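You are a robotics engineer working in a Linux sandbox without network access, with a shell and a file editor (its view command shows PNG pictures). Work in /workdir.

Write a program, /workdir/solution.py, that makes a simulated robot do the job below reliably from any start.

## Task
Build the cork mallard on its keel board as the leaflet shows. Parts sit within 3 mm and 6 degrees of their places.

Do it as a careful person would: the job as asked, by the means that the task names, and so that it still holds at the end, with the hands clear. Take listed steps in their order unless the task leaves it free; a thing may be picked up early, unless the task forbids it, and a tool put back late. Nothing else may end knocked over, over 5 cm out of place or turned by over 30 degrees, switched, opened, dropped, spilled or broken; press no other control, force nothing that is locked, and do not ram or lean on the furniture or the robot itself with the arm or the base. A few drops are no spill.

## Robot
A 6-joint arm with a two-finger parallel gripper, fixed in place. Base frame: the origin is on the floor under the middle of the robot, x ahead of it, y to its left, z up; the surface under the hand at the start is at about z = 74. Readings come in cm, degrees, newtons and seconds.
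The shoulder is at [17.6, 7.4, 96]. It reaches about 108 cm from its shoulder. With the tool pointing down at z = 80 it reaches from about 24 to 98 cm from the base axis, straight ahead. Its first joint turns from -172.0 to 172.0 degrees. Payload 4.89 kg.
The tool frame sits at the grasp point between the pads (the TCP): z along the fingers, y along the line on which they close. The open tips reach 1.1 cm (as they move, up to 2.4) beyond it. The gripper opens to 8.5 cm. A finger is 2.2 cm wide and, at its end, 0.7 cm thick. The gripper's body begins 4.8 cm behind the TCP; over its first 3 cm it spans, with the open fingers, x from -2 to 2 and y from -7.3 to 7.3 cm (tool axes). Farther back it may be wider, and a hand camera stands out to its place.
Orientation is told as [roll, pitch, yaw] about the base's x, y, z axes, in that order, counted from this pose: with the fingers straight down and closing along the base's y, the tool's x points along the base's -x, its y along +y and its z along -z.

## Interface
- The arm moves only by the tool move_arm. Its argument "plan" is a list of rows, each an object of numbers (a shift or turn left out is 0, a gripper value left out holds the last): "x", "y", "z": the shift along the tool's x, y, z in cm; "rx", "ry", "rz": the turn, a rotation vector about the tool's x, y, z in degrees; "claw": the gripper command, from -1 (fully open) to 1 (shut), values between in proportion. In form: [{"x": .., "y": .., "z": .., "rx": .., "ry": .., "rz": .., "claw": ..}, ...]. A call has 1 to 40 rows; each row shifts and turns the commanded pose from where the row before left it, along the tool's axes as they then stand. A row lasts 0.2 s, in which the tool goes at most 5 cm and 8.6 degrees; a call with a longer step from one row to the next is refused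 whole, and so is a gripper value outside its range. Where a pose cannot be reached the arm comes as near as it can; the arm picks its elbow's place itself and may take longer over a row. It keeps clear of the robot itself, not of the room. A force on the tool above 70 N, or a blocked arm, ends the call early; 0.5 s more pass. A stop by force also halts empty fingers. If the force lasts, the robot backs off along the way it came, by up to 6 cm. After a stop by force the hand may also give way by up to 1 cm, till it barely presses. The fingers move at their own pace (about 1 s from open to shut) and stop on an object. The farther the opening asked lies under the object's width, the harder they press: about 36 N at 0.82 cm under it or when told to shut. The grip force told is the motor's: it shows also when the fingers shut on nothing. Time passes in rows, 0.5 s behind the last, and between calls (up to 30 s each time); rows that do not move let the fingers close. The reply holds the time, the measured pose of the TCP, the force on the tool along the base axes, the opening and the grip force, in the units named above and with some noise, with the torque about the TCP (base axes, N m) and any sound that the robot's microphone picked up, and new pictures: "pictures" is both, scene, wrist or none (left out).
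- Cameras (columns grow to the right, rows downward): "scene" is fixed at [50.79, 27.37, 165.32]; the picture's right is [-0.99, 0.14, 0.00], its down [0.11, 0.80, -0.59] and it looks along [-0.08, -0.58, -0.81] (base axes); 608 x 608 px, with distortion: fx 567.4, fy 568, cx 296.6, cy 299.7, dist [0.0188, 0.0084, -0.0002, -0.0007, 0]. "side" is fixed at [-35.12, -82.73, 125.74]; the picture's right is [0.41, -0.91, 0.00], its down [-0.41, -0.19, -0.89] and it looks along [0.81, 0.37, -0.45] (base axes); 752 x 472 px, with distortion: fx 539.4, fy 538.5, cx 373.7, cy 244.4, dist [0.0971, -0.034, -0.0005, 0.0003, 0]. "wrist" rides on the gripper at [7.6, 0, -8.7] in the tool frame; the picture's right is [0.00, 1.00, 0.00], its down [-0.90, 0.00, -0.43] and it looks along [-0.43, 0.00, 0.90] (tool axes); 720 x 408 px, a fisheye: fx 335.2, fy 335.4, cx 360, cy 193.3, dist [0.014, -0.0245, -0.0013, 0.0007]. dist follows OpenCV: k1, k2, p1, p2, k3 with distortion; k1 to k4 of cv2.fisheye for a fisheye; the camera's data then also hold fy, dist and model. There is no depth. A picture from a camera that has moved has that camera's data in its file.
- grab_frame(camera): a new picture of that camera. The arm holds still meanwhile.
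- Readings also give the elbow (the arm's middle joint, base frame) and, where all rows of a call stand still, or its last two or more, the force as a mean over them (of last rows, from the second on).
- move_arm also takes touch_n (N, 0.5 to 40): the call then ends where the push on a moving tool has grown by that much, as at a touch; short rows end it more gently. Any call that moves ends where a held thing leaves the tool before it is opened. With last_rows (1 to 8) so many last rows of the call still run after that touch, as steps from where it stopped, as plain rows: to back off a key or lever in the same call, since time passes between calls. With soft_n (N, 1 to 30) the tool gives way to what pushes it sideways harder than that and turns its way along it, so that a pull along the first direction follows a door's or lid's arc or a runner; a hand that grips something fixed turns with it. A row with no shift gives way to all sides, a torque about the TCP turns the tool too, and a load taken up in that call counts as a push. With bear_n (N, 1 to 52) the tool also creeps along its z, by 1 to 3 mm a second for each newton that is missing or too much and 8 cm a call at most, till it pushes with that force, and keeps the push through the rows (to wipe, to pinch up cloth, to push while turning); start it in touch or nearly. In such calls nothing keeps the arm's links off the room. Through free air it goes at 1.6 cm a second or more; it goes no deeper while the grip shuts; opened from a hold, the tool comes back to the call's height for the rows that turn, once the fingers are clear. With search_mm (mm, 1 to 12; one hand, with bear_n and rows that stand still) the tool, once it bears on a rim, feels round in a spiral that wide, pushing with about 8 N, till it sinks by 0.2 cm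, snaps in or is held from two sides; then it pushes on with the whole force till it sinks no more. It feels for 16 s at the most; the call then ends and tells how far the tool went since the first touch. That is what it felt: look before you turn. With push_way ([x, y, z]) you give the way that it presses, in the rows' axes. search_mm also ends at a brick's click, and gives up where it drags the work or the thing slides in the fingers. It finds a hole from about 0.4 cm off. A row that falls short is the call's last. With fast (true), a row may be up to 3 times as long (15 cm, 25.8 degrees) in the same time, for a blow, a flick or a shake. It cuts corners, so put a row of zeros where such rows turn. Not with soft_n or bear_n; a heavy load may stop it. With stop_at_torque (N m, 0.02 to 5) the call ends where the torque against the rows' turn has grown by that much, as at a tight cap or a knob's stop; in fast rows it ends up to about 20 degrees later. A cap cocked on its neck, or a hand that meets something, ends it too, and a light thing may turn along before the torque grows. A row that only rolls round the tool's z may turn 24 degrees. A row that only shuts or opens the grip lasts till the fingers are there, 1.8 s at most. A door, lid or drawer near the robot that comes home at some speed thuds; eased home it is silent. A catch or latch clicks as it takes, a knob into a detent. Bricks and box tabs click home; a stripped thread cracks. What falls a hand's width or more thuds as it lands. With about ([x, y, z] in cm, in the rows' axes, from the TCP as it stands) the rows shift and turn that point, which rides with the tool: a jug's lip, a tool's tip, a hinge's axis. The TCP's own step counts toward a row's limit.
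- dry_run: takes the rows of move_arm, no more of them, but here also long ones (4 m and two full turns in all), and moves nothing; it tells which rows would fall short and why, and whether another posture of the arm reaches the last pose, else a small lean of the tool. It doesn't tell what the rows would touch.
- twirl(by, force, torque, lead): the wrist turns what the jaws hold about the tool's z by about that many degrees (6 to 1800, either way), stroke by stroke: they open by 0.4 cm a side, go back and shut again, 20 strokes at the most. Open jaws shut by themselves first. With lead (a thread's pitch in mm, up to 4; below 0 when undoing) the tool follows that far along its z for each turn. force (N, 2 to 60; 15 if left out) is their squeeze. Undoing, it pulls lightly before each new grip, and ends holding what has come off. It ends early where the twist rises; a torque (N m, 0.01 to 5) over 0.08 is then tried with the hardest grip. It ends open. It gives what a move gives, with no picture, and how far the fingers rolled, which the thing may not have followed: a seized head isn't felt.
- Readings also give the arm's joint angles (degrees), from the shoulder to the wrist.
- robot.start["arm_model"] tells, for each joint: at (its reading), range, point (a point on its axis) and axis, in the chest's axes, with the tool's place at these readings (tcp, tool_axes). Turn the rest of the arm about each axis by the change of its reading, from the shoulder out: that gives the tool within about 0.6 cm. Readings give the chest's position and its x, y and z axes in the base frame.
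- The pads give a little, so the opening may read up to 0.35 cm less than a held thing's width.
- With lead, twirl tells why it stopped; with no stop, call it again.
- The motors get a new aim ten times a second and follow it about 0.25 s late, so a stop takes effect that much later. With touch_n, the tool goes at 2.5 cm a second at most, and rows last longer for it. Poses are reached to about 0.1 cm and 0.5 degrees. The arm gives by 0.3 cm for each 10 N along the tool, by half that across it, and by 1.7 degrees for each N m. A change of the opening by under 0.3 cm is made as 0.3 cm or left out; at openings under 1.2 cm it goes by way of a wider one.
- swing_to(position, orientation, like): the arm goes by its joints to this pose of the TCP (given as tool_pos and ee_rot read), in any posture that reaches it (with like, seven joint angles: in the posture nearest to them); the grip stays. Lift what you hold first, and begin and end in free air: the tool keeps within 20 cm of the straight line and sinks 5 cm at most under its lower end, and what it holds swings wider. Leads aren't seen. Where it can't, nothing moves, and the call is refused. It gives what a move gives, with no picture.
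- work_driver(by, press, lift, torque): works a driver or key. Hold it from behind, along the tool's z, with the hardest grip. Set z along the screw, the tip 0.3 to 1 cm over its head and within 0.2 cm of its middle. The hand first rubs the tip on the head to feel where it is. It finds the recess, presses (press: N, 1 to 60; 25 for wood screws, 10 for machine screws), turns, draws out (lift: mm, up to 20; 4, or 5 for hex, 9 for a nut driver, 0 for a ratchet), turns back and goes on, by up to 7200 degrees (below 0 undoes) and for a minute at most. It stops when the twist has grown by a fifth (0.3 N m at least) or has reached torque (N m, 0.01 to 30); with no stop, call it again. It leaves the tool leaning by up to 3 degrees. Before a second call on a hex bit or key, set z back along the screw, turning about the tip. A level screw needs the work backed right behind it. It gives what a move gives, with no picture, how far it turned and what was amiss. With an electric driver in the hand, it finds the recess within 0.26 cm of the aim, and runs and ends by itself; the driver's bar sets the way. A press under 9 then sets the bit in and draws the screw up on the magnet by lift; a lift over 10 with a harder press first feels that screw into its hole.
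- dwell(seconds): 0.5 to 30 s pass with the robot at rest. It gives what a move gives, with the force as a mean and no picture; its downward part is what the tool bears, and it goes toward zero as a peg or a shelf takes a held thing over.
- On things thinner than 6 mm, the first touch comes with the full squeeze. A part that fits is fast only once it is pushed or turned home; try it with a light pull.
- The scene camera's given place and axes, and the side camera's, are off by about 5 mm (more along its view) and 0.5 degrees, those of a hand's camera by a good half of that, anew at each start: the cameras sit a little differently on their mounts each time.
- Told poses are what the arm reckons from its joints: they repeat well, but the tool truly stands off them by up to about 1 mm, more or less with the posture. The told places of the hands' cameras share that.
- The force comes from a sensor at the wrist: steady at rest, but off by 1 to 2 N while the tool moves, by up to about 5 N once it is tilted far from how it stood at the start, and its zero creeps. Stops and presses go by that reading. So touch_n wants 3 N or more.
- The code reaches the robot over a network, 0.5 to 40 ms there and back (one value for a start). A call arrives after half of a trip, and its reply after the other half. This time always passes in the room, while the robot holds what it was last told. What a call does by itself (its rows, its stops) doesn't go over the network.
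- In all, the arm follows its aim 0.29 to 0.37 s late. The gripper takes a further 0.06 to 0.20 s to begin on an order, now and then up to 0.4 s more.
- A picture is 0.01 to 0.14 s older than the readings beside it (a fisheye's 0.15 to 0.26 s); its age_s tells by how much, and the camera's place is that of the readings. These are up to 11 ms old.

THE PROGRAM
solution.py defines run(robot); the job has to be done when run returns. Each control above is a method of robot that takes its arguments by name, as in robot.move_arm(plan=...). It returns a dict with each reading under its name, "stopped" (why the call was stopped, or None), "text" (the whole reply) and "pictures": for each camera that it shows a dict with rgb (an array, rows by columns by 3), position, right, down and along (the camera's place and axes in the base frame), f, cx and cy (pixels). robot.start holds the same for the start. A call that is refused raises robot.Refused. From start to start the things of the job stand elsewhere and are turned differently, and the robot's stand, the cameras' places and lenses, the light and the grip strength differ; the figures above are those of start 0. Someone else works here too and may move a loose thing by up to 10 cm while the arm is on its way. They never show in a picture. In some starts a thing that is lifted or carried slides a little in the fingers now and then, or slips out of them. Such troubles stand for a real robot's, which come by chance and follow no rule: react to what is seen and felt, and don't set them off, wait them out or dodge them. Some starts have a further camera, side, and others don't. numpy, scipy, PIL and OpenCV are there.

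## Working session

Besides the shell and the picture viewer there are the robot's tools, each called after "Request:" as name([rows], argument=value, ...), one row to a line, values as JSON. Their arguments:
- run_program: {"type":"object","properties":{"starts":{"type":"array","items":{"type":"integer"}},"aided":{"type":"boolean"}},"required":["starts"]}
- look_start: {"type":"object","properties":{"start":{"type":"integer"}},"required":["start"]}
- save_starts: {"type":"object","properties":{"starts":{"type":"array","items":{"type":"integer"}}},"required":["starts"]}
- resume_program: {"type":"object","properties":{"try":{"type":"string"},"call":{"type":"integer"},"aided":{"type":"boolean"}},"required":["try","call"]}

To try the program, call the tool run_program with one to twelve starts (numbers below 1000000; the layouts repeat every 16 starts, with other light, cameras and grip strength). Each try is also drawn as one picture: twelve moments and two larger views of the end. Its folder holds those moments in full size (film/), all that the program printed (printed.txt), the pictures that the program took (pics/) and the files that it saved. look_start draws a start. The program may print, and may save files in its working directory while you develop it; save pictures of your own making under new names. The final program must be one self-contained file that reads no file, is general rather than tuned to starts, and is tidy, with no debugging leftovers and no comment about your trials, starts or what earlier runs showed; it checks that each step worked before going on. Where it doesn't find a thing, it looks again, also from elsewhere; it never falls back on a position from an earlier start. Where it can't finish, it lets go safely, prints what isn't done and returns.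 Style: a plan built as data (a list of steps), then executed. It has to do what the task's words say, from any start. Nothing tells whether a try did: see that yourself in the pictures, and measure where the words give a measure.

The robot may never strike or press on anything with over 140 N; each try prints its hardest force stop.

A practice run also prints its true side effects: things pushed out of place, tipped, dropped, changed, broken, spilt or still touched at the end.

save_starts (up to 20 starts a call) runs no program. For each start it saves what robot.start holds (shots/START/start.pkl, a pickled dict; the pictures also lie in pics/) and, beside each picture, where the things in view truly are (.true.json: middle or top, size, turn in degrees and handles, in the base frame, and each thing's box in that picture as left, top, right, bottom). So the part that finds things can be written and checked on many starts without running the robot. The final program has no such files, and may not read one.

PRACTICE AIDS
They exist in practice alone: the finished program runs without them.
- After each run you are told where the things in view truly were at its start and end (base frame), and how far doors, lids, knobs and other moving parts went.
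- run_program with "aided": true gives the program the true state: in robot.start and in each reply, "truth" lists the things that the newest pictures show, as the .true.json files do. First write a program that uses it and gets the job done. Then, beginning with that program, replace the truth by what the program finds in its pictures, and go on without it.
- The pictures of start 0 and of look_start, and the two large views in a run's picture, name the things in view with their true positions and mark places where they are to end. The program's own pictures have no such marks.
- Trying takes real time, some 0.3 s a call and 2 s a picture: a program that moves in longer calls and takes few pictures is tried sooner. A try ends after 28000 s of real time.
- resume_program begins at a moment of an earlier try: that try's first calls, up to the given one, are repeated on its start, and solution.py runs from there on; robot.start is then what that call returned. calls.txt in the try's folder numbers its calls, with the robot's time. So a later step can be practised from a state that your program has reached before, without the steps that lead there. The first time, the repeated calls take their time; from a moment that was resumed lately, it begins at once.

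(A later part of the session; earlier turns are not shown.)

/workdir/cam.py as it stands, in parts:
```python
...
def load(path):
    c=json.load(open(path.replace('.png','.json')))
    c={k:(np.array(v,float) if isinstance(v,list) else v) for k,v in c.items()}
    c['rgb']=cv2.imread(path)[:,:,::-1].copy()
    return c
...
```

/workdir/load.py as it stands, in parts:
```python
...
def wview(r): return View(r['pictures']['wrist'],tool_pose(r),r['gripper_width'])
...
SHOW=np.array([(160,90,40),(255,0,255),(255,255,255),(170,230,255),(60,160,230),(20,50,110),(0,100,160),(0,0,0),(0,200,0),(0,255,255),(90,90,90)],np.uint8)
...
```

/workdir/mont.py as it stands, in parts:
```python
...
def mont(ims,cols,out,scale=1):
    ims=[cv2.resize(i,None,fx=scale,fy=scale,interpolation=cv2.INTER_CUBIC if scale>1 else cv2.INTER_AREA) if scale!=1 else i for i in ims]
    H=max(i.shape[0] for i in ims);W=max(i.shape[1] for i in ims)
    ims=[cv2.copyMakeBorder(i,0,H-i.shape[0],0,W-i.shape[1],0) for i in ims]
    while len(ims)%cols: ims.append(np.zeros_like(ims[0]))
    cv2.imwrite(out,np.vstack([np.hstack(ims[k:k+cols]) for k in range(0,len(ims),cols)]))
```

```bash
cd /workdir && grep -v "^      m" runs/011_start1/printed.txt | sed -n '/== mallard head/,$p' | cut -c1-260 | head -60; ls runs/011_start1 | grep -v "^o" | head -60
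```

```text
== mallard head cpu 27
    fitting_grasp 0.0s cost0.00 lean0 [ 63.67 -61.56  78.88] grip [ 1.   -0.    4.86] [  0.  -0. 180.]
    search mallard head free=False views=1 0.1s ['q0.78 [ 63.5  -61.87  77.  ] yaw66 tilt0'] [71]
    refine mallard head q0.78 colour0.90 mid[ -3.57  14.64 -11.16] [ -2.24  14.89 -11.16] [  -0.    -0.  -159.3] o72
    fitting_grasp 0.0s cost0.00 lean0 [ 63.63 -61.58  78.88] grip [ 1.   -0.    4.86] [  0.  -0. 180.]
    gauge s0.67/0.71 change [-0.07  0.2  -0.01] [ 0.  -0.   0.9] bias [ 0.05  0.   -0.02] [ 0.  -0.6 -0. ] o73
mallard head: it slipped from the fingers
== mallard head cpu 28
    refine mallard head q0.00 colour0.00 mid[-0.03  0.15  0.  ] [-0.03  0.15  0.  ] [ 0.   0.  -0.1] o74
    refine mallard head q0.00 colour0.00 mid[ 0.04  0.17 -0.07] [-0.03  0.14 -0.05] [-0.2  1.2  1.5] o75
    search mallard head free=True views=3 3.4s ['q0.80 [ 74.97 -52.18  76.02] yaw68 tilt87', 'q0.75 [ 75.06 -52.16  75.9 ] yaw68 tilt88', 'q0.73 [ 75.12 -52.15  75.82] yaw68 tilt89'] [76, 77, 78]
    search mallard head free=False views=3 0.3s ['q0.26 [ 74.29 -52.51  77.  ] yaw-53 tilt0', 'q0.20 [ 74.71 -52.54  77.  ] yaw-95 tilt0'] 
    search bill free=False views=3 0.1s ['q0.75 [ 72.2  -56.7   74.87] yaw-118 tilt0'] 
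    search mallard head free=True views=3 1.8s ['q0.73 [ 75.09 -52.21  76.02] yaw68 tilt87'] [79, 80, 81]
    fitting_grasp 0.0s None 
    fetching_grasp 4.0s cost7.01 lean27 [ 74.15 -51.84  77.54] grip [ 0.68 -1.47  4.07] [ 46.7 -46.7  80.9]
    measu s0.72/0.72 change [-0.04  0.12  0.08] [2.1 1.3 0.2] bias [0. 0. 0.] [0. 0. 0.] o82
    gauge s0.72/0.72 change [-0.04  0.12  0.08] [2.1 1.3 0.2] bias [0. 0. 0.] [0. 0. 0.] o83
    landing 0.1s cost4.42 lean53 [ 79.91 -42.37  78.59] 
mallard head: it had to be laid ready first
== mallard head cpu 39
    fitting_grasp 0.0s cost0.00 lean0 [ 78.73 -43.84  78.88] grip [ 1.   -0.    4.86] [  0.  -0. 180.]
    search mallard head free=False views=1 0.1s ['q0.31 [ 79.66 -43.7   77.  ] yaw157 tilt0'] [84]
    refine mallard head q0.76 colour0.90 mid[-27.73  12.95 -11.16] [-27.19  13.61 -11.16] [  0.    0.  -77.5] o85
    fitting_grasp 0.0s cost0.00 lean0 [ 79.06 -43.37  78.88] grip [ 1.   -0.    4.86] [  0.  -0. 180.]
    gauge s0.71/0.72 change [-0.04  0.13 -0.  ] [0.  0.  0.7] bias [ 0.06  0.   -0.  ] [ 0.  -0.7 -0. ] o86
mallard head: it slipped from the fingers
== mallard head cpu 40
    refine mallard head q0.00 colour0.00 mid[0. 0. 0.] [0. 0. 0.] [0. 0. 0.] o87
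    refine mallard head q0.00 colour0.00 mid[0. 0. 0.] [0. 0. 0.] [0. 0. 0.] o88
    search mallard head free=True views=3 1.6s ['q0.76 [ 71.1  -51.68  75.77] yaw-109 tilt90'] [89, 90, 91]
    search mallard head free=False views=3 0.2s ['q0.18 [ 71.74 -51.47  77.  ] yaw155 tilt0'] 
    search bill free=False views=3 0.3s ['q0.71 [ 72.32 -57.    74.87] yaw-117 tilt0', 'q0.14 [ 34.45 -35.66  74.87] yaw-141 tilt0', 'q0.08 [ 33.37 -35.7   74.87] yaw33 tilt0'] 
    search mallard head free=True views=3 1.7s ['q0.69 [ 71.09 -51.65  75.88] yaw-108 tilt90'] [92, 93, 94]
    fitting_grasp 0.0s None 
    fetching_grasp 4.6s None 
mallard head: there is no room to take it
== mallard head cpu 50
    search mallard head free=True views=3 1.7s ['q0.71 [ 71.08 -51.66  75.87] yaw-108 tilt90'] [95, 96, 97]
    fitting_grasp 0.0s None 
    fetching_grasp 4.7s None 
mallard head: there is no room to take it
== mallard head cpu 57
    search mallard head free=True views=3 1.7s ['q0.70 [ 71.08 -51.65  75.86] yaw-108 tilt90'] [98, 99, 100]
    fitting_grasp 0.0s None 
    fetching_grasp 4.2s None 
mallard head: there is no room to take it
== mallard head cpu 63
    search mallard head free=True views=3 1.7s ['q0.53 [ 71.17 -51.62  76.02] yaw-110 tilt87'] [101, 102, 103]
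    fitting_grasp 0.0s None 
    fetching_grasp 6.2s None 
mallard head: there is no room to take it
== mallard head cpu 72
    search mallard head free=True views=3 1.7s ['q0.71 [ 71.09 -51.65  75.85] yaw-108 tilt90'] [104, 105, 106]
    fitting_grasp 0.0s None 
    fetching_grasp 4.4s None 
mallard head: there is no room to take it
== mallard head cpu 79
    search mallard head free=True views=3 1.8s ['q0.53 [ 71.15 -51.63  76.02] yaw-110 tilt87'] [107, 108, 109]
    fitting_grasp 0.0s None 
calls.txt
film
film.png
free01.pkl
free02.pkl
free03.pkl
free04.pkl
free05.pkl
free06.pkl
free07.pkl
free08.pkl
free09.pkl
free10.pkl
free11.pkl
free12.pkl
free13.pkl
free14.pkl
free15.pkl
free16.pkl
free17.pkl
free18.pkl
free19.pkl
free20.pkl
pics
printed.txt
solution.py
```

View /workdir/runs/011_start1/film.png

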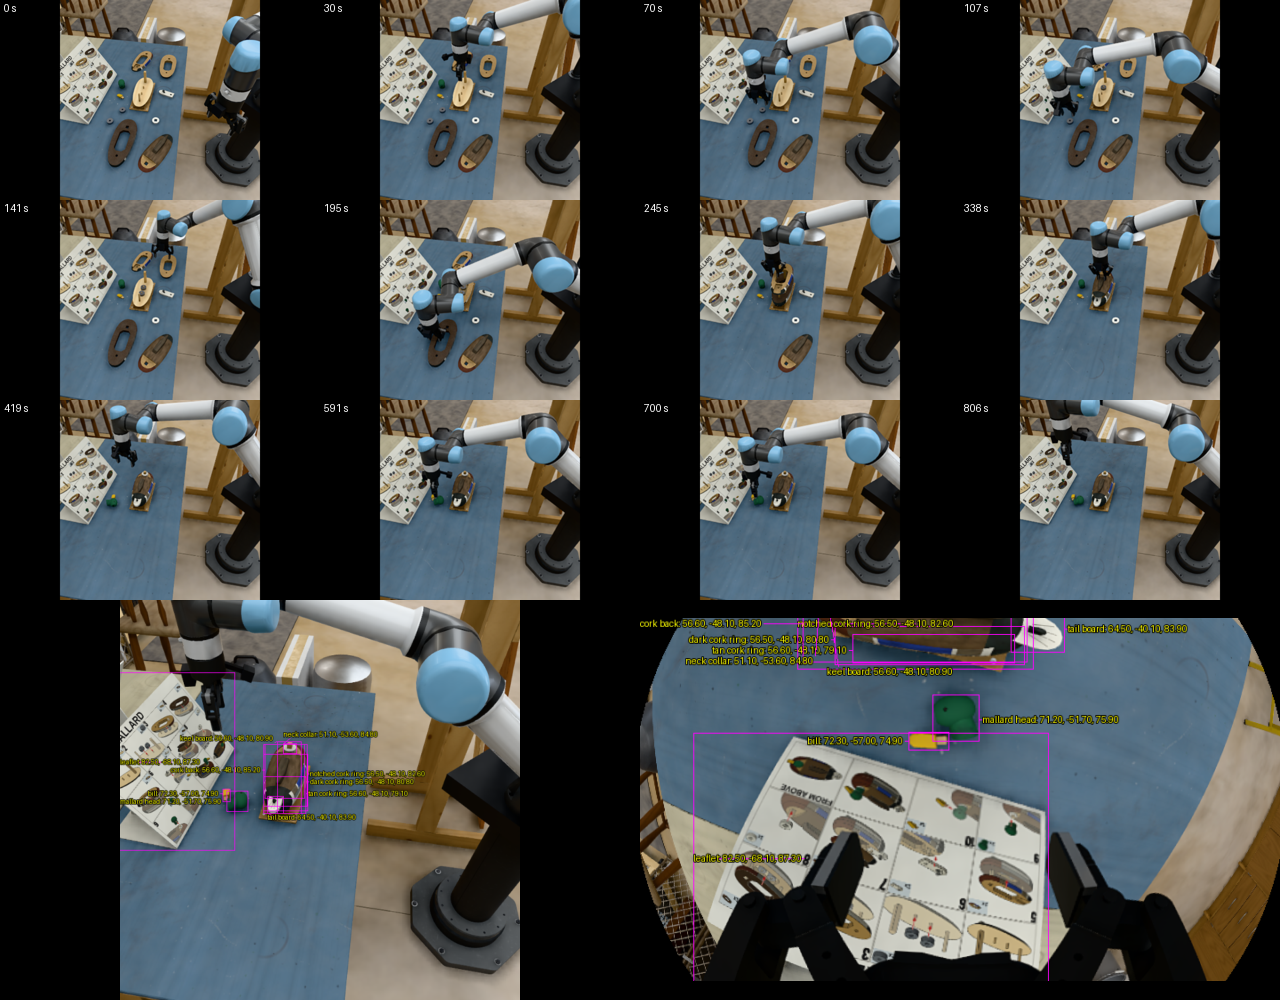

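```bash
cd /workdir && sed -n '/== notched/,$p' runs/011_start6/printed.txt | cut -c1-230 | head -70
```

```text
== notched cork ring cpu 22
    fitting_grasp 0.0s cost0.00 lean0 [ 51.52 -77.03  76.64] grip [0.5  4.05 2.69] [  0.  -0. 180.]
      m 34 t240 [51.5, -77.1, 82.58] [-0.1, 0.0, -179.9] d[-0.02 -0.07 -0.06] [0.1 0.  0.1] F[-0.2  0.   0.1] w8.47   
    search notched cork ring free=False views=1 0.1s ['q0.73 [ 51.31 -81.39  74.83] yaw1 tilt0'] [38]
    refine notched cork ring q0.73 colour0.82 mid[37.27 15.06 -7.68] [37.56 14.94 -7.68] [  0.    0.  135.9] o39
    fitting_grasp 0.0s cost0.00 lean0 [ 51.6  -77.34  76.64] grip [0.5  4.05 2.69] [  0.  -0. 180.]
      m  2 t243 [51.51, -77.11, 82.62] [-0.1, 0.0, -179.9] d[-0.01 -0.08 -0.02] [0.1 0.  0.1] F[-0.06 -0.02  0.14] w4.2   
      m  2 t244 [51.56, -77.44, 80.62] [-0.1, 0.0, -179.4] d[-0.04 -0.1  -0.02] [0.1 0.  0.1] F[ 0.2 -0.9  0.9] w4.2   
      m  9 t246 [51.56, -77.4, 76.63] [-0.1, 0.0, -179.4] d[-0.04 -0.06 -0.01] [0.1 0.  0.1] F[-0.5 -1.2  0.8] w4.2 {'touch_n': 6}  
      m  2 t248 [51.57, -77.39, 76.64] [-0.1, 0.0, -179.4] d[-0.03 -0.05  0.  ] [0.1 0.  0.1] F[-0.45 -1.21  0.58] w2.52   
    gauge s0.84/0.90 change [-0.01  0.02 -0.  ] [-0.1  0.   0. ] bias [-0.   -0.01 -0.03] [ 0.2  0.1 -0.1] o40
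      m 38 t255 [63.82, -56.93, 92.15] [-0.2, 0.0, -27.3] d[-6.05 -9.36  1.46] [ -0.  -0. -72.] F[-1.  -1.   0.4] w0.0  stopped in row 27: the held thing left the tool; the command 
notched cork ring: it slipped from the fingers
== notched cork ring cpu 23
      m  4 t256 [65.95, -53.55, 100.64] [-0.2, 0.0, -30.0] d[ 0.01 -0.05 -0.01] [-0.2  0.1  0. ] F[-0.8 -1.   0. ] w0.0   
      m  2 t258 [65.94, -53.56, 100.69] [-0.1, 0.0, -30.0] d[-0.   -0.06  0.04] [-0.1  0.1  0. ] F[-0.41 -1.09  0.59] w8.47   
      m 12 t262 [65.93, -53.56, 100.67] [-0.2, 0.0, -120.1] d[-0.01 -0.06  0.02] [ 0.1  0.2 -0.1] F[-0.5 -1.   0.2] w8.47   
      m 12 t266 [65.95, -53.51, 100.67] [-0.1, -0.1, 149.9] d[ 0.01 -0.01  0.02] [ 0.1  0.  -0.1] F[-0.5 -0.9  0.5] w8.47   
    refine notched cork ring q0.12 colour0.14 mid[-0.16  0.1   0.  ] [-0.16  0.1   0.  ] [ 0.   0.  -0.1] o41
    refine notched cork ring q0.12 colour0.14 mid[-0.18  0.1  -0.02] [-0.17  0.1  -0.03] [ 0.  -0.3 -0. ] o42
    search notched cork ring free=True views=3 0.0s [] 
    search notched cork ring free=False views=3 0.6s ['q0.15 [  53.59 -118.01   74.83] yaw-42 tilt0', 'q0.12 [73.57 -9.2  74.83] yaw163 tilt0', 'q0.07 [ 28.56 -40.66  74.83] yaw11 tilt0'] 
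    search tail board free=False views=3 0.4s ['q0.63 [ 54.65 -31.39  75.45] yaw-132 tilt0', 'q0.29 [ 16.85 -88.82  75.45] yaw-48 tilt0', 'q0.12 [  63.66 -118.14   75.45] yaw89 tilt0'] 
    search cork back free=False views=3 0.4s ['q0.69 [85.89 -5.78 75.7 ] yaw-126 tilt0', 'q0.23 [85.75  0.37 75.7 ] yaw97 tilt0', 'q0.22 [  57.73 -127.62   75.7 ] yaw74 tilt0'] 
    search neck collar free=False views=3 0.6s ['q0.63 [ 71.9  -24.7   74.41] yaw123 tilt0', 'q0.28 [ 52.76 -33.37  74.41] yaw-70 tilt0', 'q0.26 [ 54.11 -31.83  74.41] yaw159 tilt0'] 
    search mallard head free=False views=3 0.2s ['q0.74 [ 61.75 -64.83  76.93] yaw115 tilt0'] 
    search bill free=False views=3 0.3s ['q0.75 [ 78.1  -47.62  74.8 ] yaw-119 tilt0', 'q0.21 [  52.45 -117.67   74.8 ] yaw89 tilt0', 'q0.12 [  50.85 -122.26   74.8 ] yaw130 tilt0'] 
      m 29 t277 [45.27, -59.78, 105.92] [0.0, -0.2, -21.3] d[-0.01 -0.02 -0.03] [-0.1 -0.2  0.1] F[-0.15 -0.56 -0.05] w8.47   
      m 11 t281 [59.04, -38.85, 106.0] [0.1, 0.0, -33.5] d[0.01 0.03 0.05] [ 0.1 -0.1 -0.1] F[-0.18 -0.33  0.26] w8.47   
      m 11 t284 [72.75, -17.94, 105.98] [0.2, -0.1, -45.3] d[-0.03  0.06  0.03] [ 0.1 -0.2  0.1] F[-0.11 -0.4   0.27] w8.47   
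    refine notched cork ring q0.09 colour0.14 mid[-0.07 -0.04  0.  ] [-0.07 -0.04  0.  ] [0.  0.  0.4] o43
    refine notched cork ring q0.11 colour0.14 mid[-0.09  0.08 -0.22] [-0.07  0.09 -0.22] [ 0.4 -1.2 -0.6] o44
    search notched cork ring free=True views=3 1.0s ['q0.13 [ 28.68 -42.02  74.83] yaw48 tilt0', 'q0.08 [116.41  -1.39  74.83] yaw-39 tilt0', 'q0.04 [89.78 19.78 74.83] yaw171 tilt0'] [45, 46, 47]
    search notched cork ring free=False views=3 0.6s ['q0.14 [ 28.59 -42.1   74.83] yaw48 tilt0', 'q0.05 [77.55 15.38 74.83] yaw-79 tilt0', 'q0.05 [125.94 -10.07  74.83] yaw165 tilt0'] 
    search tail board free=False views=3 0.5s ['q0.69 [ 54.49 -31.28  75.45] yaw-131 tilt0', 'q0.11 [106.45   7.64  75.45] yaw-136 tilt0', 'q0.11 [ 51.83 -19.52  75.45] yaw-48 tilt0'] 
    search cork back free=False views=3 0.6s ['q0.76 [85.7  -5.69 75.7 ] yaw-126 tilt0', 'q0.18 [89.78 -1.76 75.7 ] yaw35 tilt0', 'q0.11 [81.82 -1.08 75.7 ] yaw124 tilt0'] 
    search neck collar free=False views=3 0.6s ['q0.67 [ 71.78 -24.64  74.41] yaw125 tilt0', 'q0.29 [ 52.63 -33.32  74.41] yaw77 tilt0', 'q0.25 [ 56.1  -29.51  74.41] yaw8 tilt0'] 
    search mallard head free=False views=3 0.2s ['q0.56 [ 61.68 -64.9   76.93] yaw117 tilt0'] 
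    search bill free=False views=3 0.1s ['q0.57 [ 77.97 -47.64  74.8 ] yaw-120 tilt0'] 
      m 12 t292 [47.33, -31.16, 105.97] [0.0, -0.2, -33.5] d[-0.01  0.02  0.02] [-0.1 -0.2 -0.1] F[-0.54 -0.74  0.1 ] w8.47   
      m 15 t297 [87.22, -21.5, 106.0] [0.1, 0.0, -103.5] d[-0.    0.02  0.05] [-0.  -0.1 -0.1] F[-0.37 -0.2   0.73] w8.47   
      m 32 t305 [69.07, -45.5, 105.97] [-0.2, -0.2, 116.5] d[ 0.02 -0.02  0.02] [ 0.3 -0.1 -0.1] F[-0.55 -0.32  0.77] w8.47   
      m 15 t310 [53.08, -69.94, 105.87] [-0.1, -0.3, 36.8] d[-0.03  0.03 -0.08] [ 0.1 -0.3  0.2] F[-0.24 -0.46  0.32] w8.47   
    refine notched cork ring q0.09 colour0.13 mid[0.15 0.21 0.  ] [0.15 0.22 0.  ] [ 0.   0.  -0.3] o48
    refine notched cork ring q0.10 colour0.14 mid[ 0.08  0.18 -0.19] [ 0.08  0.18 -0.19] [ 0.2 -0.1 -0.4] o49
    search notched cork ring free=True views=4 1.1s ['q0.16 [  33.31 -102.8    74.83] yaw131 tilt0', 'q0.13 [ 60.86 -51.66  74.83] yaw41 tilt0', 'q0.11 [79.66  9.05 74.83] yaw-135 tilt0'] [50, 51, 52, 53]
    search notched cork ring free=False views=4 0.7s ['q0.15 [  32.93 -104.65   74.83] yaw157 tilt0', 'q0.13 [ 60.9  -51.62  74.83] yaw41 tilt0', 'q0.05 [83.71 15.9  74.83] yaw67 tilt0'] 
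    search tail board free=False views=4 0.5s ['q0.61 [ 54.45 -31.34  75.45] yaw-132 tilt0', 'q0.15 [120.67  -7.57  75.45] yaw-135 tilt0', 'q0.11 [100.04  14.3   75.45] yaw-136 tilt0'] 
    search cork back free=False views=4 0.6s ['q0.76 [85.82 -5.75 75.7 ] yaw-127 tilt0', 'q0.19 [  40.21 -115.78   75.7 ] yaw144 tilt0', 'q0.14 [81.25 -1.71 75.7 ] yaw129 tilt0'] 
    search neck collar free=False views=4 0.8s ['q0.62 [ 71.81 -24.63  74.41] yaw-52 tilt0', 'q0.31 [ 52.6  -33.42  74.41] yaw-25 tilt0', 'q0.28 [ 55.96 -29.54  74.41] yaw-5 tilt0'] 
    search mallard head free=False views=4 0.2s ['q0.60 [ 61.8  -64.94  76.93] yaw119 tilt0'] 
    search bill free=False views=4 0.3s ['q0.57 [ 78.03 -47.68  74.8 ] yaw-120 tilt0', 'q0.06 [  43.76 -111.43   74.8 ] yaw47 tilt0', 'q0.05 [  43.59 -109.61   74.8 ] yaw-34 tilt0'] 
notched cork ring: it wasn't found
== notched cork ring cpu 35
      m 10 t318 [65.95, -53.47, 100.66] [0.1, 0.1, 30.2] d[0.01 0.03 0.01] [0.  0.1 0.2] F[-0.31 -0.17  0.04] w8.47   
      m 12 t322 [65.95, -53.47, 100.65] [0.1, 0.2, -60.1] d[ 0.01  0.03 -0.  ] [ 0.2  0.  -0.1] F[-1.1 -0.5 -0.1] w8.47   
      m 12 t326 [65.95, -53.46, 100.68] [0.0, 0.2, -150.1] d[0.01 0.04 0.03] [ 0.1 -0.2 -0.1] F[-0.6 -0.8  0.2] w8.47   
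    refine notched cork ring q0.11 colour0.14 mid[0.06 0.15 0.  ] [0.06 0.15 0.  ] [ 0.  0. -0.] o54
    refine notched cork ring q0.12 colour0.14 mid[-0.08  0.29 -0.25] [-0.08  0.23 -0.24] [-4.4 -0.  -0.5] o55
    search notched cork ring free=True views=3 0.0s [] 
    search notched cork ring free=False views=3 0.5s ['q0.05 [ 36.84 -39.85  74.83] yaw120 tilt0', 'q0.03 [ 29.35 -35.13  74.83] yaw-23 tilt0', 'q0.02 [ 66.55 -10.26  74.83] yaw-58 tilt0'] 
    search tail board free=False views=3 0.5s ['q0.60 [ 54.61 -31.35  75.45] yaw-132 tilt0', 'q0.26 [ 12.68 -87.7   75.45] yaw-134 tilt0', 'q0.09 [ 50.12 -21.6   75.45] yaw-47 tilt0'] 
    search cork back free=False views=3 0.3s ['q0.11 [ 35.08 -28.56  75.7 ] yaw-77 tilt0', 'q0.07 [ 15.58 -76.76  75.7 ] yaw127 tilt0'] 
    search neck collar free=False views=3 0.6s ['q0.30 [ 52.72 -33.37  74.41] yaw-26 tilt0', 'q0.22 [ 54.08 -31.78  74.41] yaw88 tilt0', 'q0.19 [ 14.92 -85.59  74.41] yaw92 tilt0'] 
    search mallard head free=False views=3 0.2s ['q0.78 [ 61.77 -64.84  76.93] yaw115 tilt0'] 
    search bill free=False views=3 0.1s ['q0.70 [ 78.14 -47.64  74.8 ] yaw-119 tilt0'] 
      m 21 t335 [45.28, -59.76, 105.9] [0.2, 0.1, -21.4] d[-0.   -0.   -0.05] [ 0.2  0.  -0. ] F[-0.53 -0.46  0.39] w8.47   
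      m 11 t339 [59.01, -38.84, 105.9] [0.1, 0.2, -33.2] d[-0.02  0.04 -0.05] [0.2 0.1 0.2] F[-0.22 -0.06  0.11] w8.47   
      m 11 t342 [72.7, -17.95, 105.98] [0.0, 0.0, -45.3] d[-0.08  0.05  0.03] [-0.   0.   0.1] F[-0.14 -0.25  0.14] w8.47   
    refine notched cork ring q0.09 colour0.13 mid[-0.07  0.01  0.  ] [-0.07  0.01  0.  ] [ 0.   0.  -0.1] o56
```

View /workdir/runs/011_start6/film.png

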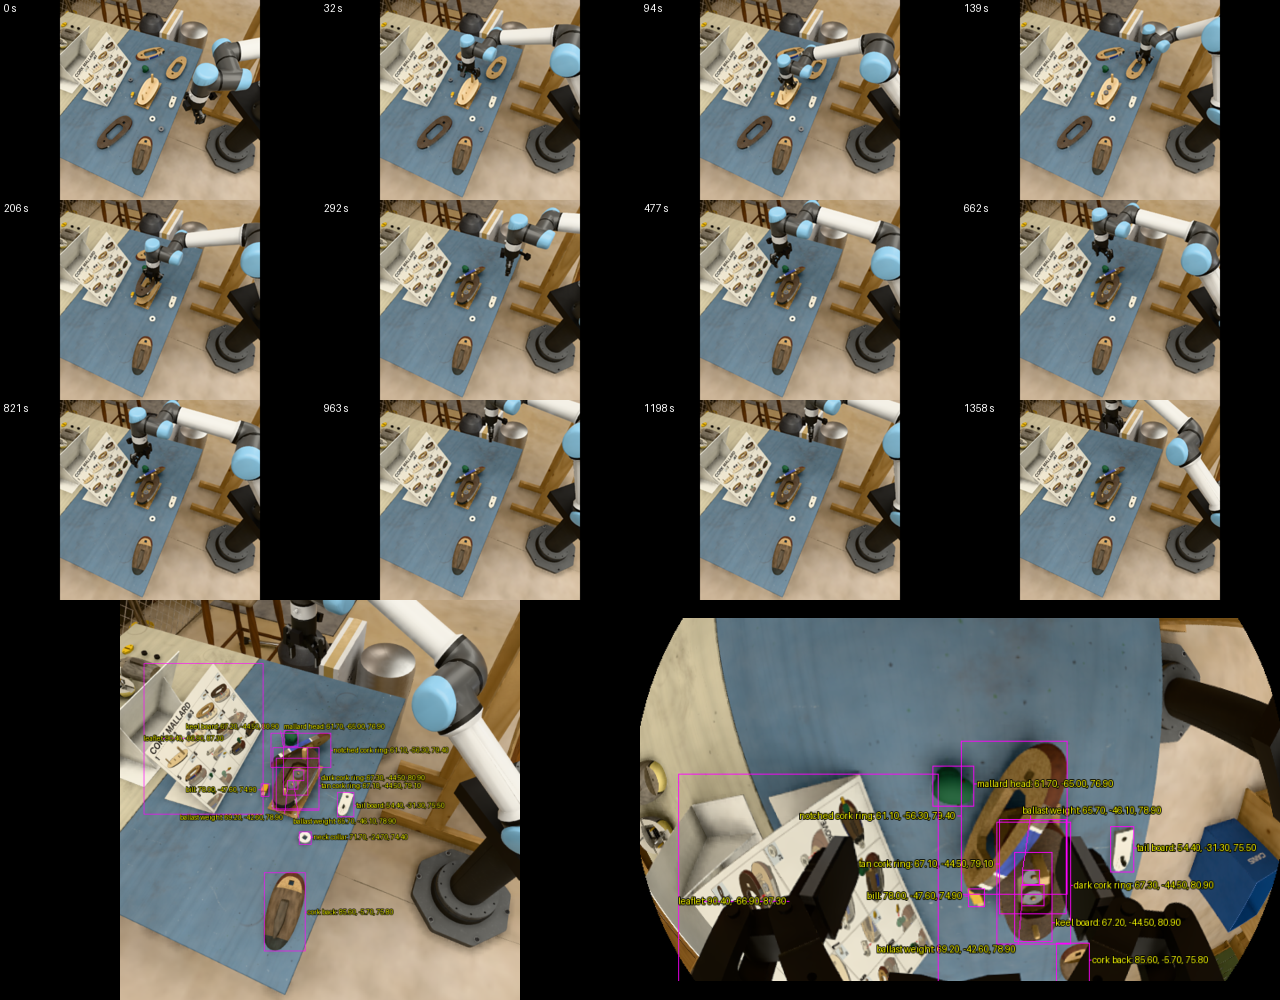

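```bash
cd /workdir && sed -n 300,375p src/a_vision.py | sed -n '35,80p'; cat > t4.py <<'E'
from load import *
d=pickle.load(open('runs/011_start6/free01.pkl','rb'))
V=[wview(r) for r in d['views']]
ims=[]
for v in V:
    ims+= [np.clip(v.rgb,0,255).astype(np.uint8)[:,:,::-1],SHOW[v.labels]]
mont(ims,2,'v/m.png',1.0)
E
python t4.py; cat mont.py; ls runs/*/free*.pkl | awk -F/ '{print $2}' | uniq -c
```

```text
        return np.stack([x * gain + 2 * k[2] * x * y + k[3] * (square + 2 * x * x),
                         y * gain + 2 * k[3] * x * y + k[2] * (square + 2 * y * y)], -1) * self.focal + self.centre

    def inside(self, pixels):
        height, width = self.rgb.shape[:2]
        within = ((pixels > 2) & (pixels < (width - 3, height - 3))).all(-1)
        if self.fisheye:
            within &= np.linalg.norm(pixels - self.centre, axis=-1) < width / 2 - 10
        return within

    @cached_property
    def labels(self):
        """For each pixel the nearest colour of the palette."""
        logs = np.log(self.rgb + 8) @ np.array([(1 / 3, 1, -0.5), (1 / 3, 0, 1), (1 / 3, -1, -0.5)], np.float32)
        samples, table = logs[::4, ::4].reshape(-1, 3), np.array(TABLE_COLOUR)
        for share in (1.0, 0.6, 0.4):
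            near = (np.abs(samples - table) < share * np.array([0.9, 0.3, 0.15])).all(1)
            if near.mean() > 0.01:
                table = np.median(samples[near], 0)
        scale = np.array([0.35, 0.12, 0.1])
        numbers = np.array([number for number, shades in enumerate(PALETTE.values()) for _ in shades])
        shades = np.concatenate(list(PALETTE.values())) / scale
        labels = numbers[((logs - table) / scale @ shades.T - np.sum(shades ** 2, 1) / 2).argmax(-1)]
        rows, columns = np.indices(labels.shape)
        return np.where(self.inside(np.stack([columns, rows], -1)), labels, UNSEEN).astype(np.uint8)

    def colours(self, pixels):
        grid = pixels.astype(np.float32)
        return cv2.remap(self.rgb, grid[..., 0], grid[..., 1], cv2.INTER_LINEAR, borderMode=cv2.BORDER_REPLICATE)

    def find_edges(self, pixels, outward, tones, reach):
        """Along each outward direction, the distance (pixels) to the likeliest edge, and its contrast."""
        steps = np.arange(-np.ceil(2 * reach) - 3, np.ceil(2 * reach) + 4) / 2
        sideways = outward[:, ::-1] * (1, -1)
        line = pixels[:, None] + steps[None, :, None] * outward[:, None]
        profile = sum(self.colours(line + shift * sideways[:, None]) for shift in (-1.0, 0.0, 1.0)) / 3
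        fall = profile[:, :-4] + profile[:, 1:-3] - profile[:, 3:-1] - profile[:, 4:]
        contrast = np.where(tones.any(1)[:, None], np.sum(fall * tones[:, None], 2),
                            0.6 * np.linalg.norm(fall, axis=2)) / 2
        before, middle, after = contrast[:, :-2], contrast[:, 1:-1], contrast[:, 2:]
        steps = steps[3:-3]
        merit = np.sqrt(np.maximum(middle, 0)) * np.exp(-0.7 * (steps / reach) ** 2)
import cv2,sys,glob,numpy as np
def mont(ims,cols,out,scale=1):
    ims=[cv2.resize(i,None,fx=scale,fy=scale,interpolation=cv2.INTER_CUBIC if scale>1 else cv2.INTER_AREA) if scale!=1 else i for i in ims]
    H=max(i.shape[0] for i in ims);W=max(i.shape[1] for i in ims)
    ims=[cv2.copyMakeBorder(i,0,H-i.shape[0],0,W-i.shape[1],0) for i in ims]
    while len(ims)%cols: ims.append(np.zeros_like(ims[0]))
    cv2.imwrite(out,np.vstack([np.hstack(ims[k:k+cols]) for k in range(0,len(ims),cols)]))
      5 010_start0
      7 010_start2
     20 011_start1
     57 011_start6
```

View /workdir/v/m.png

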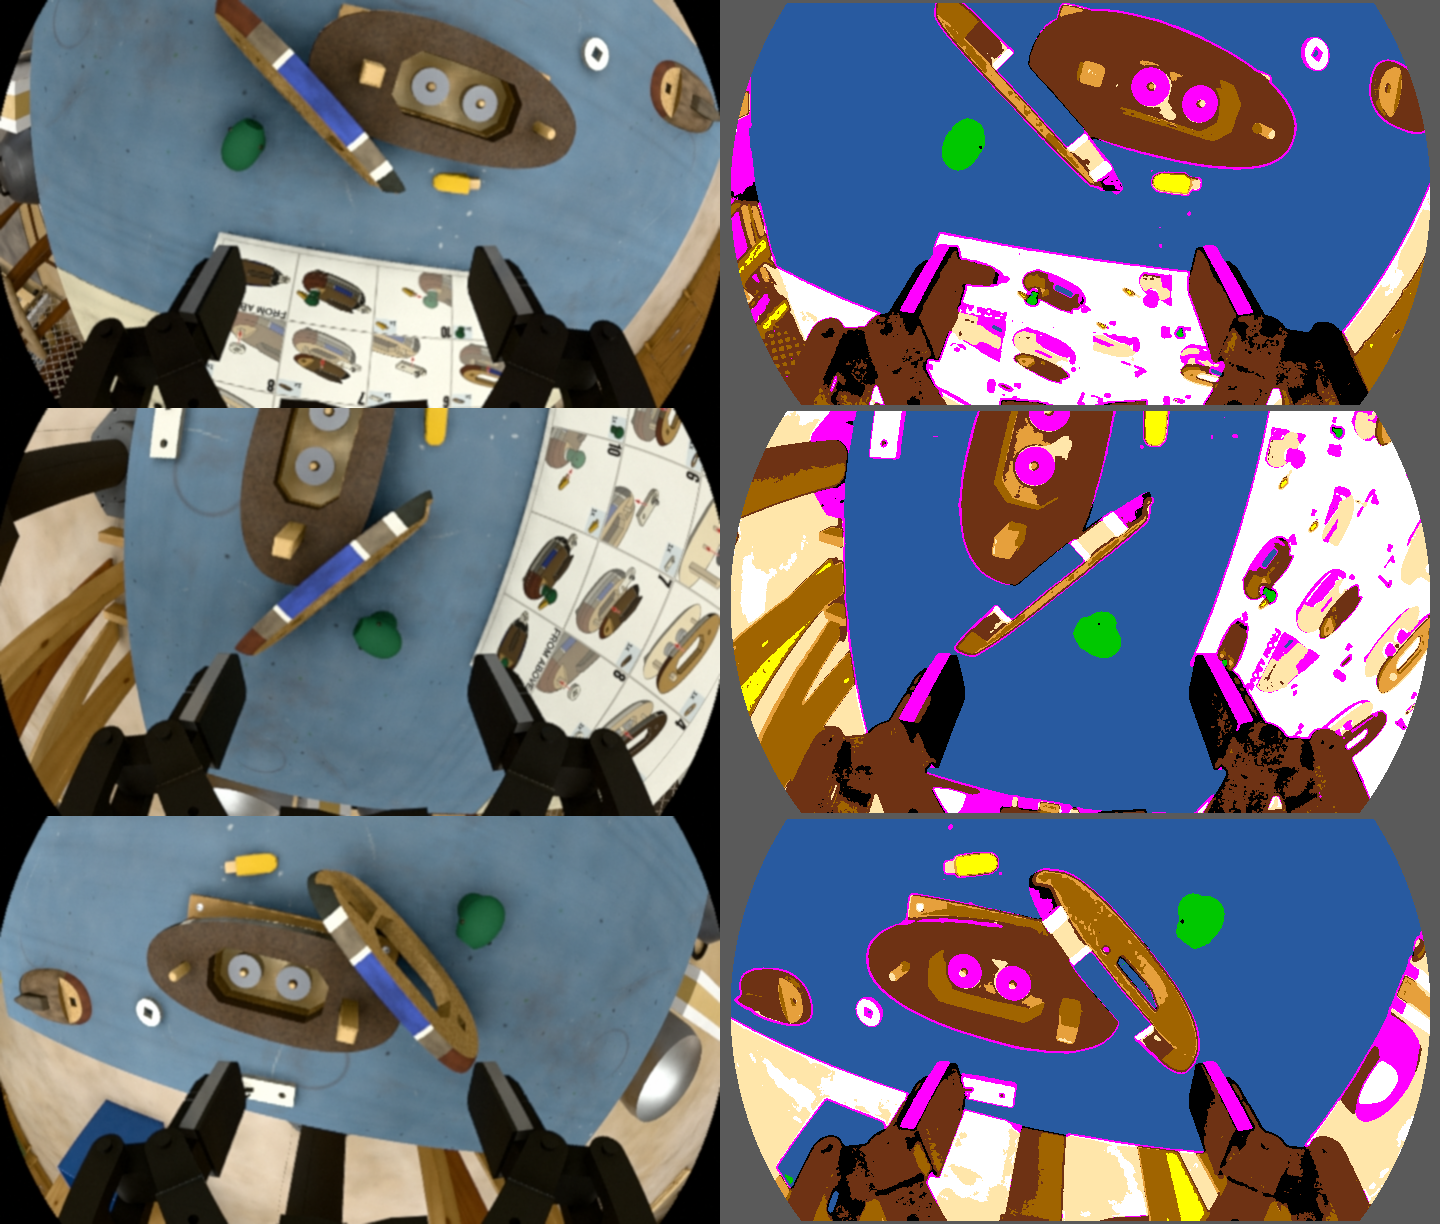

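```bash
cd /workdir && for r in 010_start0 010_start2 011_start1 011_start2 011_start3 011_start5 011_start6 011_start9; do echo $r; grep -B1 -A14 "slipped" runs/$r/printed.txt | grep -E "left the tool|slipped|free=True" | cut -c1-200; done; grep -n "left the tool" -B2 runs/011_start1/calls.txt | cut -c1-300 | head
```

```text
010_start0
      m 15 t145 [37.14, -39.32, 88.15] [0.2, 0.2, -150.5] d[-14.32   6.88   4.36] [ 0.  -0.4 -0.5] F[ 0.3  0.2 -0.7] w0.0  stopped in row 5: the held thing left the tool; the commande 
ballast weight: it slipped from the fingers
    search ballast weight free=True views=3 0.8s ['q0.86 [ 37.42 -39.74  74.74] yaw2 tilt0', 'q0.81 [ 43.1  -62.22  74.74] yaw-146 tilt0', 'q0.74 [ 43.1  -62.19  74.76] yaw-150 tilt0'] [12, 13, 14]
      m 21 t312 [82.66, -29.07, 88.83] [-0.1, -0.1, 47.1] d[26.86 18.71 -1.93] [-0.2 -0.3  2.1] F[ 0.7  1.1 -0.1] w0.0  stopped in row 5: the held thing left the tool; the commande 
dark cork ring: it slipped from the fingers
    search dark cork ring free=True views=3 0.7s ['q0.91 [ 80.27 -26.49  74.93] yaw-134 tilt0'] [42, 43, 44]
      m 21 t346 [83.05, -29.6, 86.18] [-0.2, -0.1, 46.0] d[27.24 18.16 -4.68] [-0.1 -0.1  1.1] F[ 0.1  0.3 -1.5] w0.0  stopped in row 4: the held thing left the tool; the commande 
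dark cork ring: it slipped from the fingers
    search dark cork ring free=True views=3 0.6s ['q0.91 [ 80.27 -26.57  74.93] yaw-135 tilt0'] [48, 49, 50]
      m 21 t378 [83.03, -29.75, 87.42] [0.0, 0.1, 45.4] d[27.26 18.05 -3.38] [-0.1 -0.1  0.5] F[ 0.3  0.5 -0.8] w0.0  stopped in row 5: the held thing left the tool; the commande 
dark cork ring: it slipped from the fingers
    search dark cork ring free=True views=3 0.7s ['q0.91 [ 80.71 -26.99  74.93] yaw-133 tilt0'] [54, 55, 56]
010_start2
      m 13 t719 [47.67, -56.15, 91.85] [2.7, 0.1, -49.2] d[ 7.74  5.86 11.44] [ 0.5 -0.7 10.9] F[-0.7 -0.1  0.8] w0.0  stopped in row 4: the held thing left the tool; the commande 
neck collar: it slipped from the fingers
    search neck collar free=True views=3 2.2s ['q0.66 [ 51.03 -53.61  86.66] yaw-134 tilt6', 'q0.66 [ 51.03 -53.61  86.66] yaw-135 tilt6', 'q0.37 [ 65.03 -39.54  83.51] yaw-81 tilt5'] [97, 98, 99]
    search neck collar free=True views=3 0.8s ['q0.64 [ 51.05 -53.6   86.67] yaw44 tilt7'] [100, 101, 102]
      m 13 t980 [49.22, -54.69, 92.06] [2.8, -9.8, -40.6] d[ 9.23  7.32 11.21] [ -3.2  -9.7 -13. ] F[-1.2  0.5  0.5] w0.73  stopped in row 3: the held thing left the tool; the commande 
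neck collar: it slipped from the fingers
    search neck collar free=True views=3 1.8s ['q0.69 [ 51.06 -53.74  86.67] yaw137 tilt6', 'q0.68 [ 51.06 -53.73  86.67] yaw-43 tilt6', 'q0.33 [ 64.08 -39.55  84.59] yaw-128 tilt105'] [134, 135, 136]
    search neck collar free=True views=3 0.8s ['q0.37 [ 51.16 -53.68  87.31] yaw57 tilt16'] [137, 138, 139]
011_start1
      m 30 t405 [59.45, -59.31, 94.3] [0.3, -0.1, -62.7] d[ 9.12 -4.83  1.37] [   0.3   -0.2 -108.9] F[ 0.2 -0.2  0.5] w0.9  stopped in row 14: the held thing left the tool; the command ['heard: thud'
mallard head: it slipped from the fingers
    search mallard head free=True views=3 3.4s ['q0.80 [ 74.97 -52.18  76.02] yaw68 tilt87', 'q0.75 [ 75.06 -52.16  75.9 ] yaw68 tilt88', 'q0.73 [ 75.12 -52.15  75.82] yaw68 tilt89'] [76, 77, 78]
    search mallard head free=True views=3 1.8s ['q0.73 [ 75.09 -52.21  76.02] yaw68 tilt87'] [79, 80, 81]
      m 21 t486 [79.06, -43.35, 92.19] [-0.2, -0.2, -32.1] d[28.6  11.02 -0.79] [  0.   -0.1 -78.2] F[ 0.1 -0.2  0.9] w0.0  stopped in row 6: the held thing left the tool; the commande 
mallard head: it slipped from the fingers
    search mallard head free=True views=3 1.6s ['q0.76 [ 71.1  -51.68  75.77] yaw-109 tilt90'] [89, 90, 91]
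    search mallard head free=True views=3 1.7s ['q0.69 [ 71.09 -51.65  75.88] yaw-108 tilt90'] [92, 93, 94]
011_start2
011_start3
011_start5
011_start6
      m 38 t255 [63.82, -56.93, 92.15] [-0.2, 0.0, -27.3] d[-6.05 -9.36  1.46] [ -0.  -0. -72.] F[-1.  -1.   0.4] w0.0  stopped in row 27: the held thing left the tool; the command 
notched cork ring: it slipped from the fingers
    search notched cork ring free=True views=3 0.0s [] 
011_start9
```

```bash
cd /workdir && cp -r src old/src_011 && cat > t5.py <<'E'
from load import *
M=np.array([(1 / 3, 1, -0.5), (1 / 3, 0, 1), (1 / 3, -1, -0.5)], np.float32)
d=pickle.load(open('runs/011_start6/free01.pkl','rb'))
V=[wview(r) for r in d['views']]
for v,ps in zip(V,[[(320,110),(100,250),(275,45),(240,20),(375,160),(390,185),(330,135)],[(330,555-408),(200,500-408),(380,530-408)],[(395,1000-816),(250,1060-816),(440,980-816),(390,910-816),(460,1020-816)]]):
    L=np.log(v.rgb+8)@M
    tab=np.median(L[v.labels==0],0)
    print([(L[y,x]-tab).round(2) for x,y in ps])
    t=L[v.labels==0]-tab
    print(np.percentile(t,[1,5,50,95,99],axis=0).T)
E
python t5.py
```

```text
[array([-0.29, -0.53, -0.24], dtype=float32), array([ 0.03, -0.  ,  0.  ], dtype=float32), array([-0.17,  0.68,  0.  ], dtype=float32), array([-0.73,  1.42, -0.07], dtype=float32), array([0.1 , 0.63, 0.  ], dtype=float32), array([-0.79,  0.5 ,  0.06], dtype=float32), array([-0.53,  1.28,  0.18], dtype=float32)]
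[[-0.64 -0.36  0.    0.12  0.15]
 [-0.51 -0.07  0.    0.05  0.11]
 [-0.24 -0.01  0.    0.02  0.04]]
[array([-1.01,  0.83, -0.03], dtype=float32), array([ 0.07, -0.  , -0.  ], dtype=float32), array([ 0.14,  0.65, -0.  ], dtype=float32)]
[[-0.7  -0.39  0.    0.11  0.14]
 [-0.5  -0.07  0.    0.07  0.12]
 [-0.25 -0.02  0.    0.02  0.04]]
[array([-0.24, -0.5 , -0.22], dtype=float32), array([0.14, 0.01, 0.  ], dtype=float32), array([-0.2 ,  1.14,  0.13], dtype=float32), array([-0.24,  1.13,  0.12], dtype=float32), array([-1.  ,  1.7 ,  0.36], dtype=float32)]
[[-0.75 -0.48  0.    0.17  0.19]
 [-0.81 -0.12  0.    0.06  0.11]
 [-0.24 -0.01  0.    0.02  0.07]]
```

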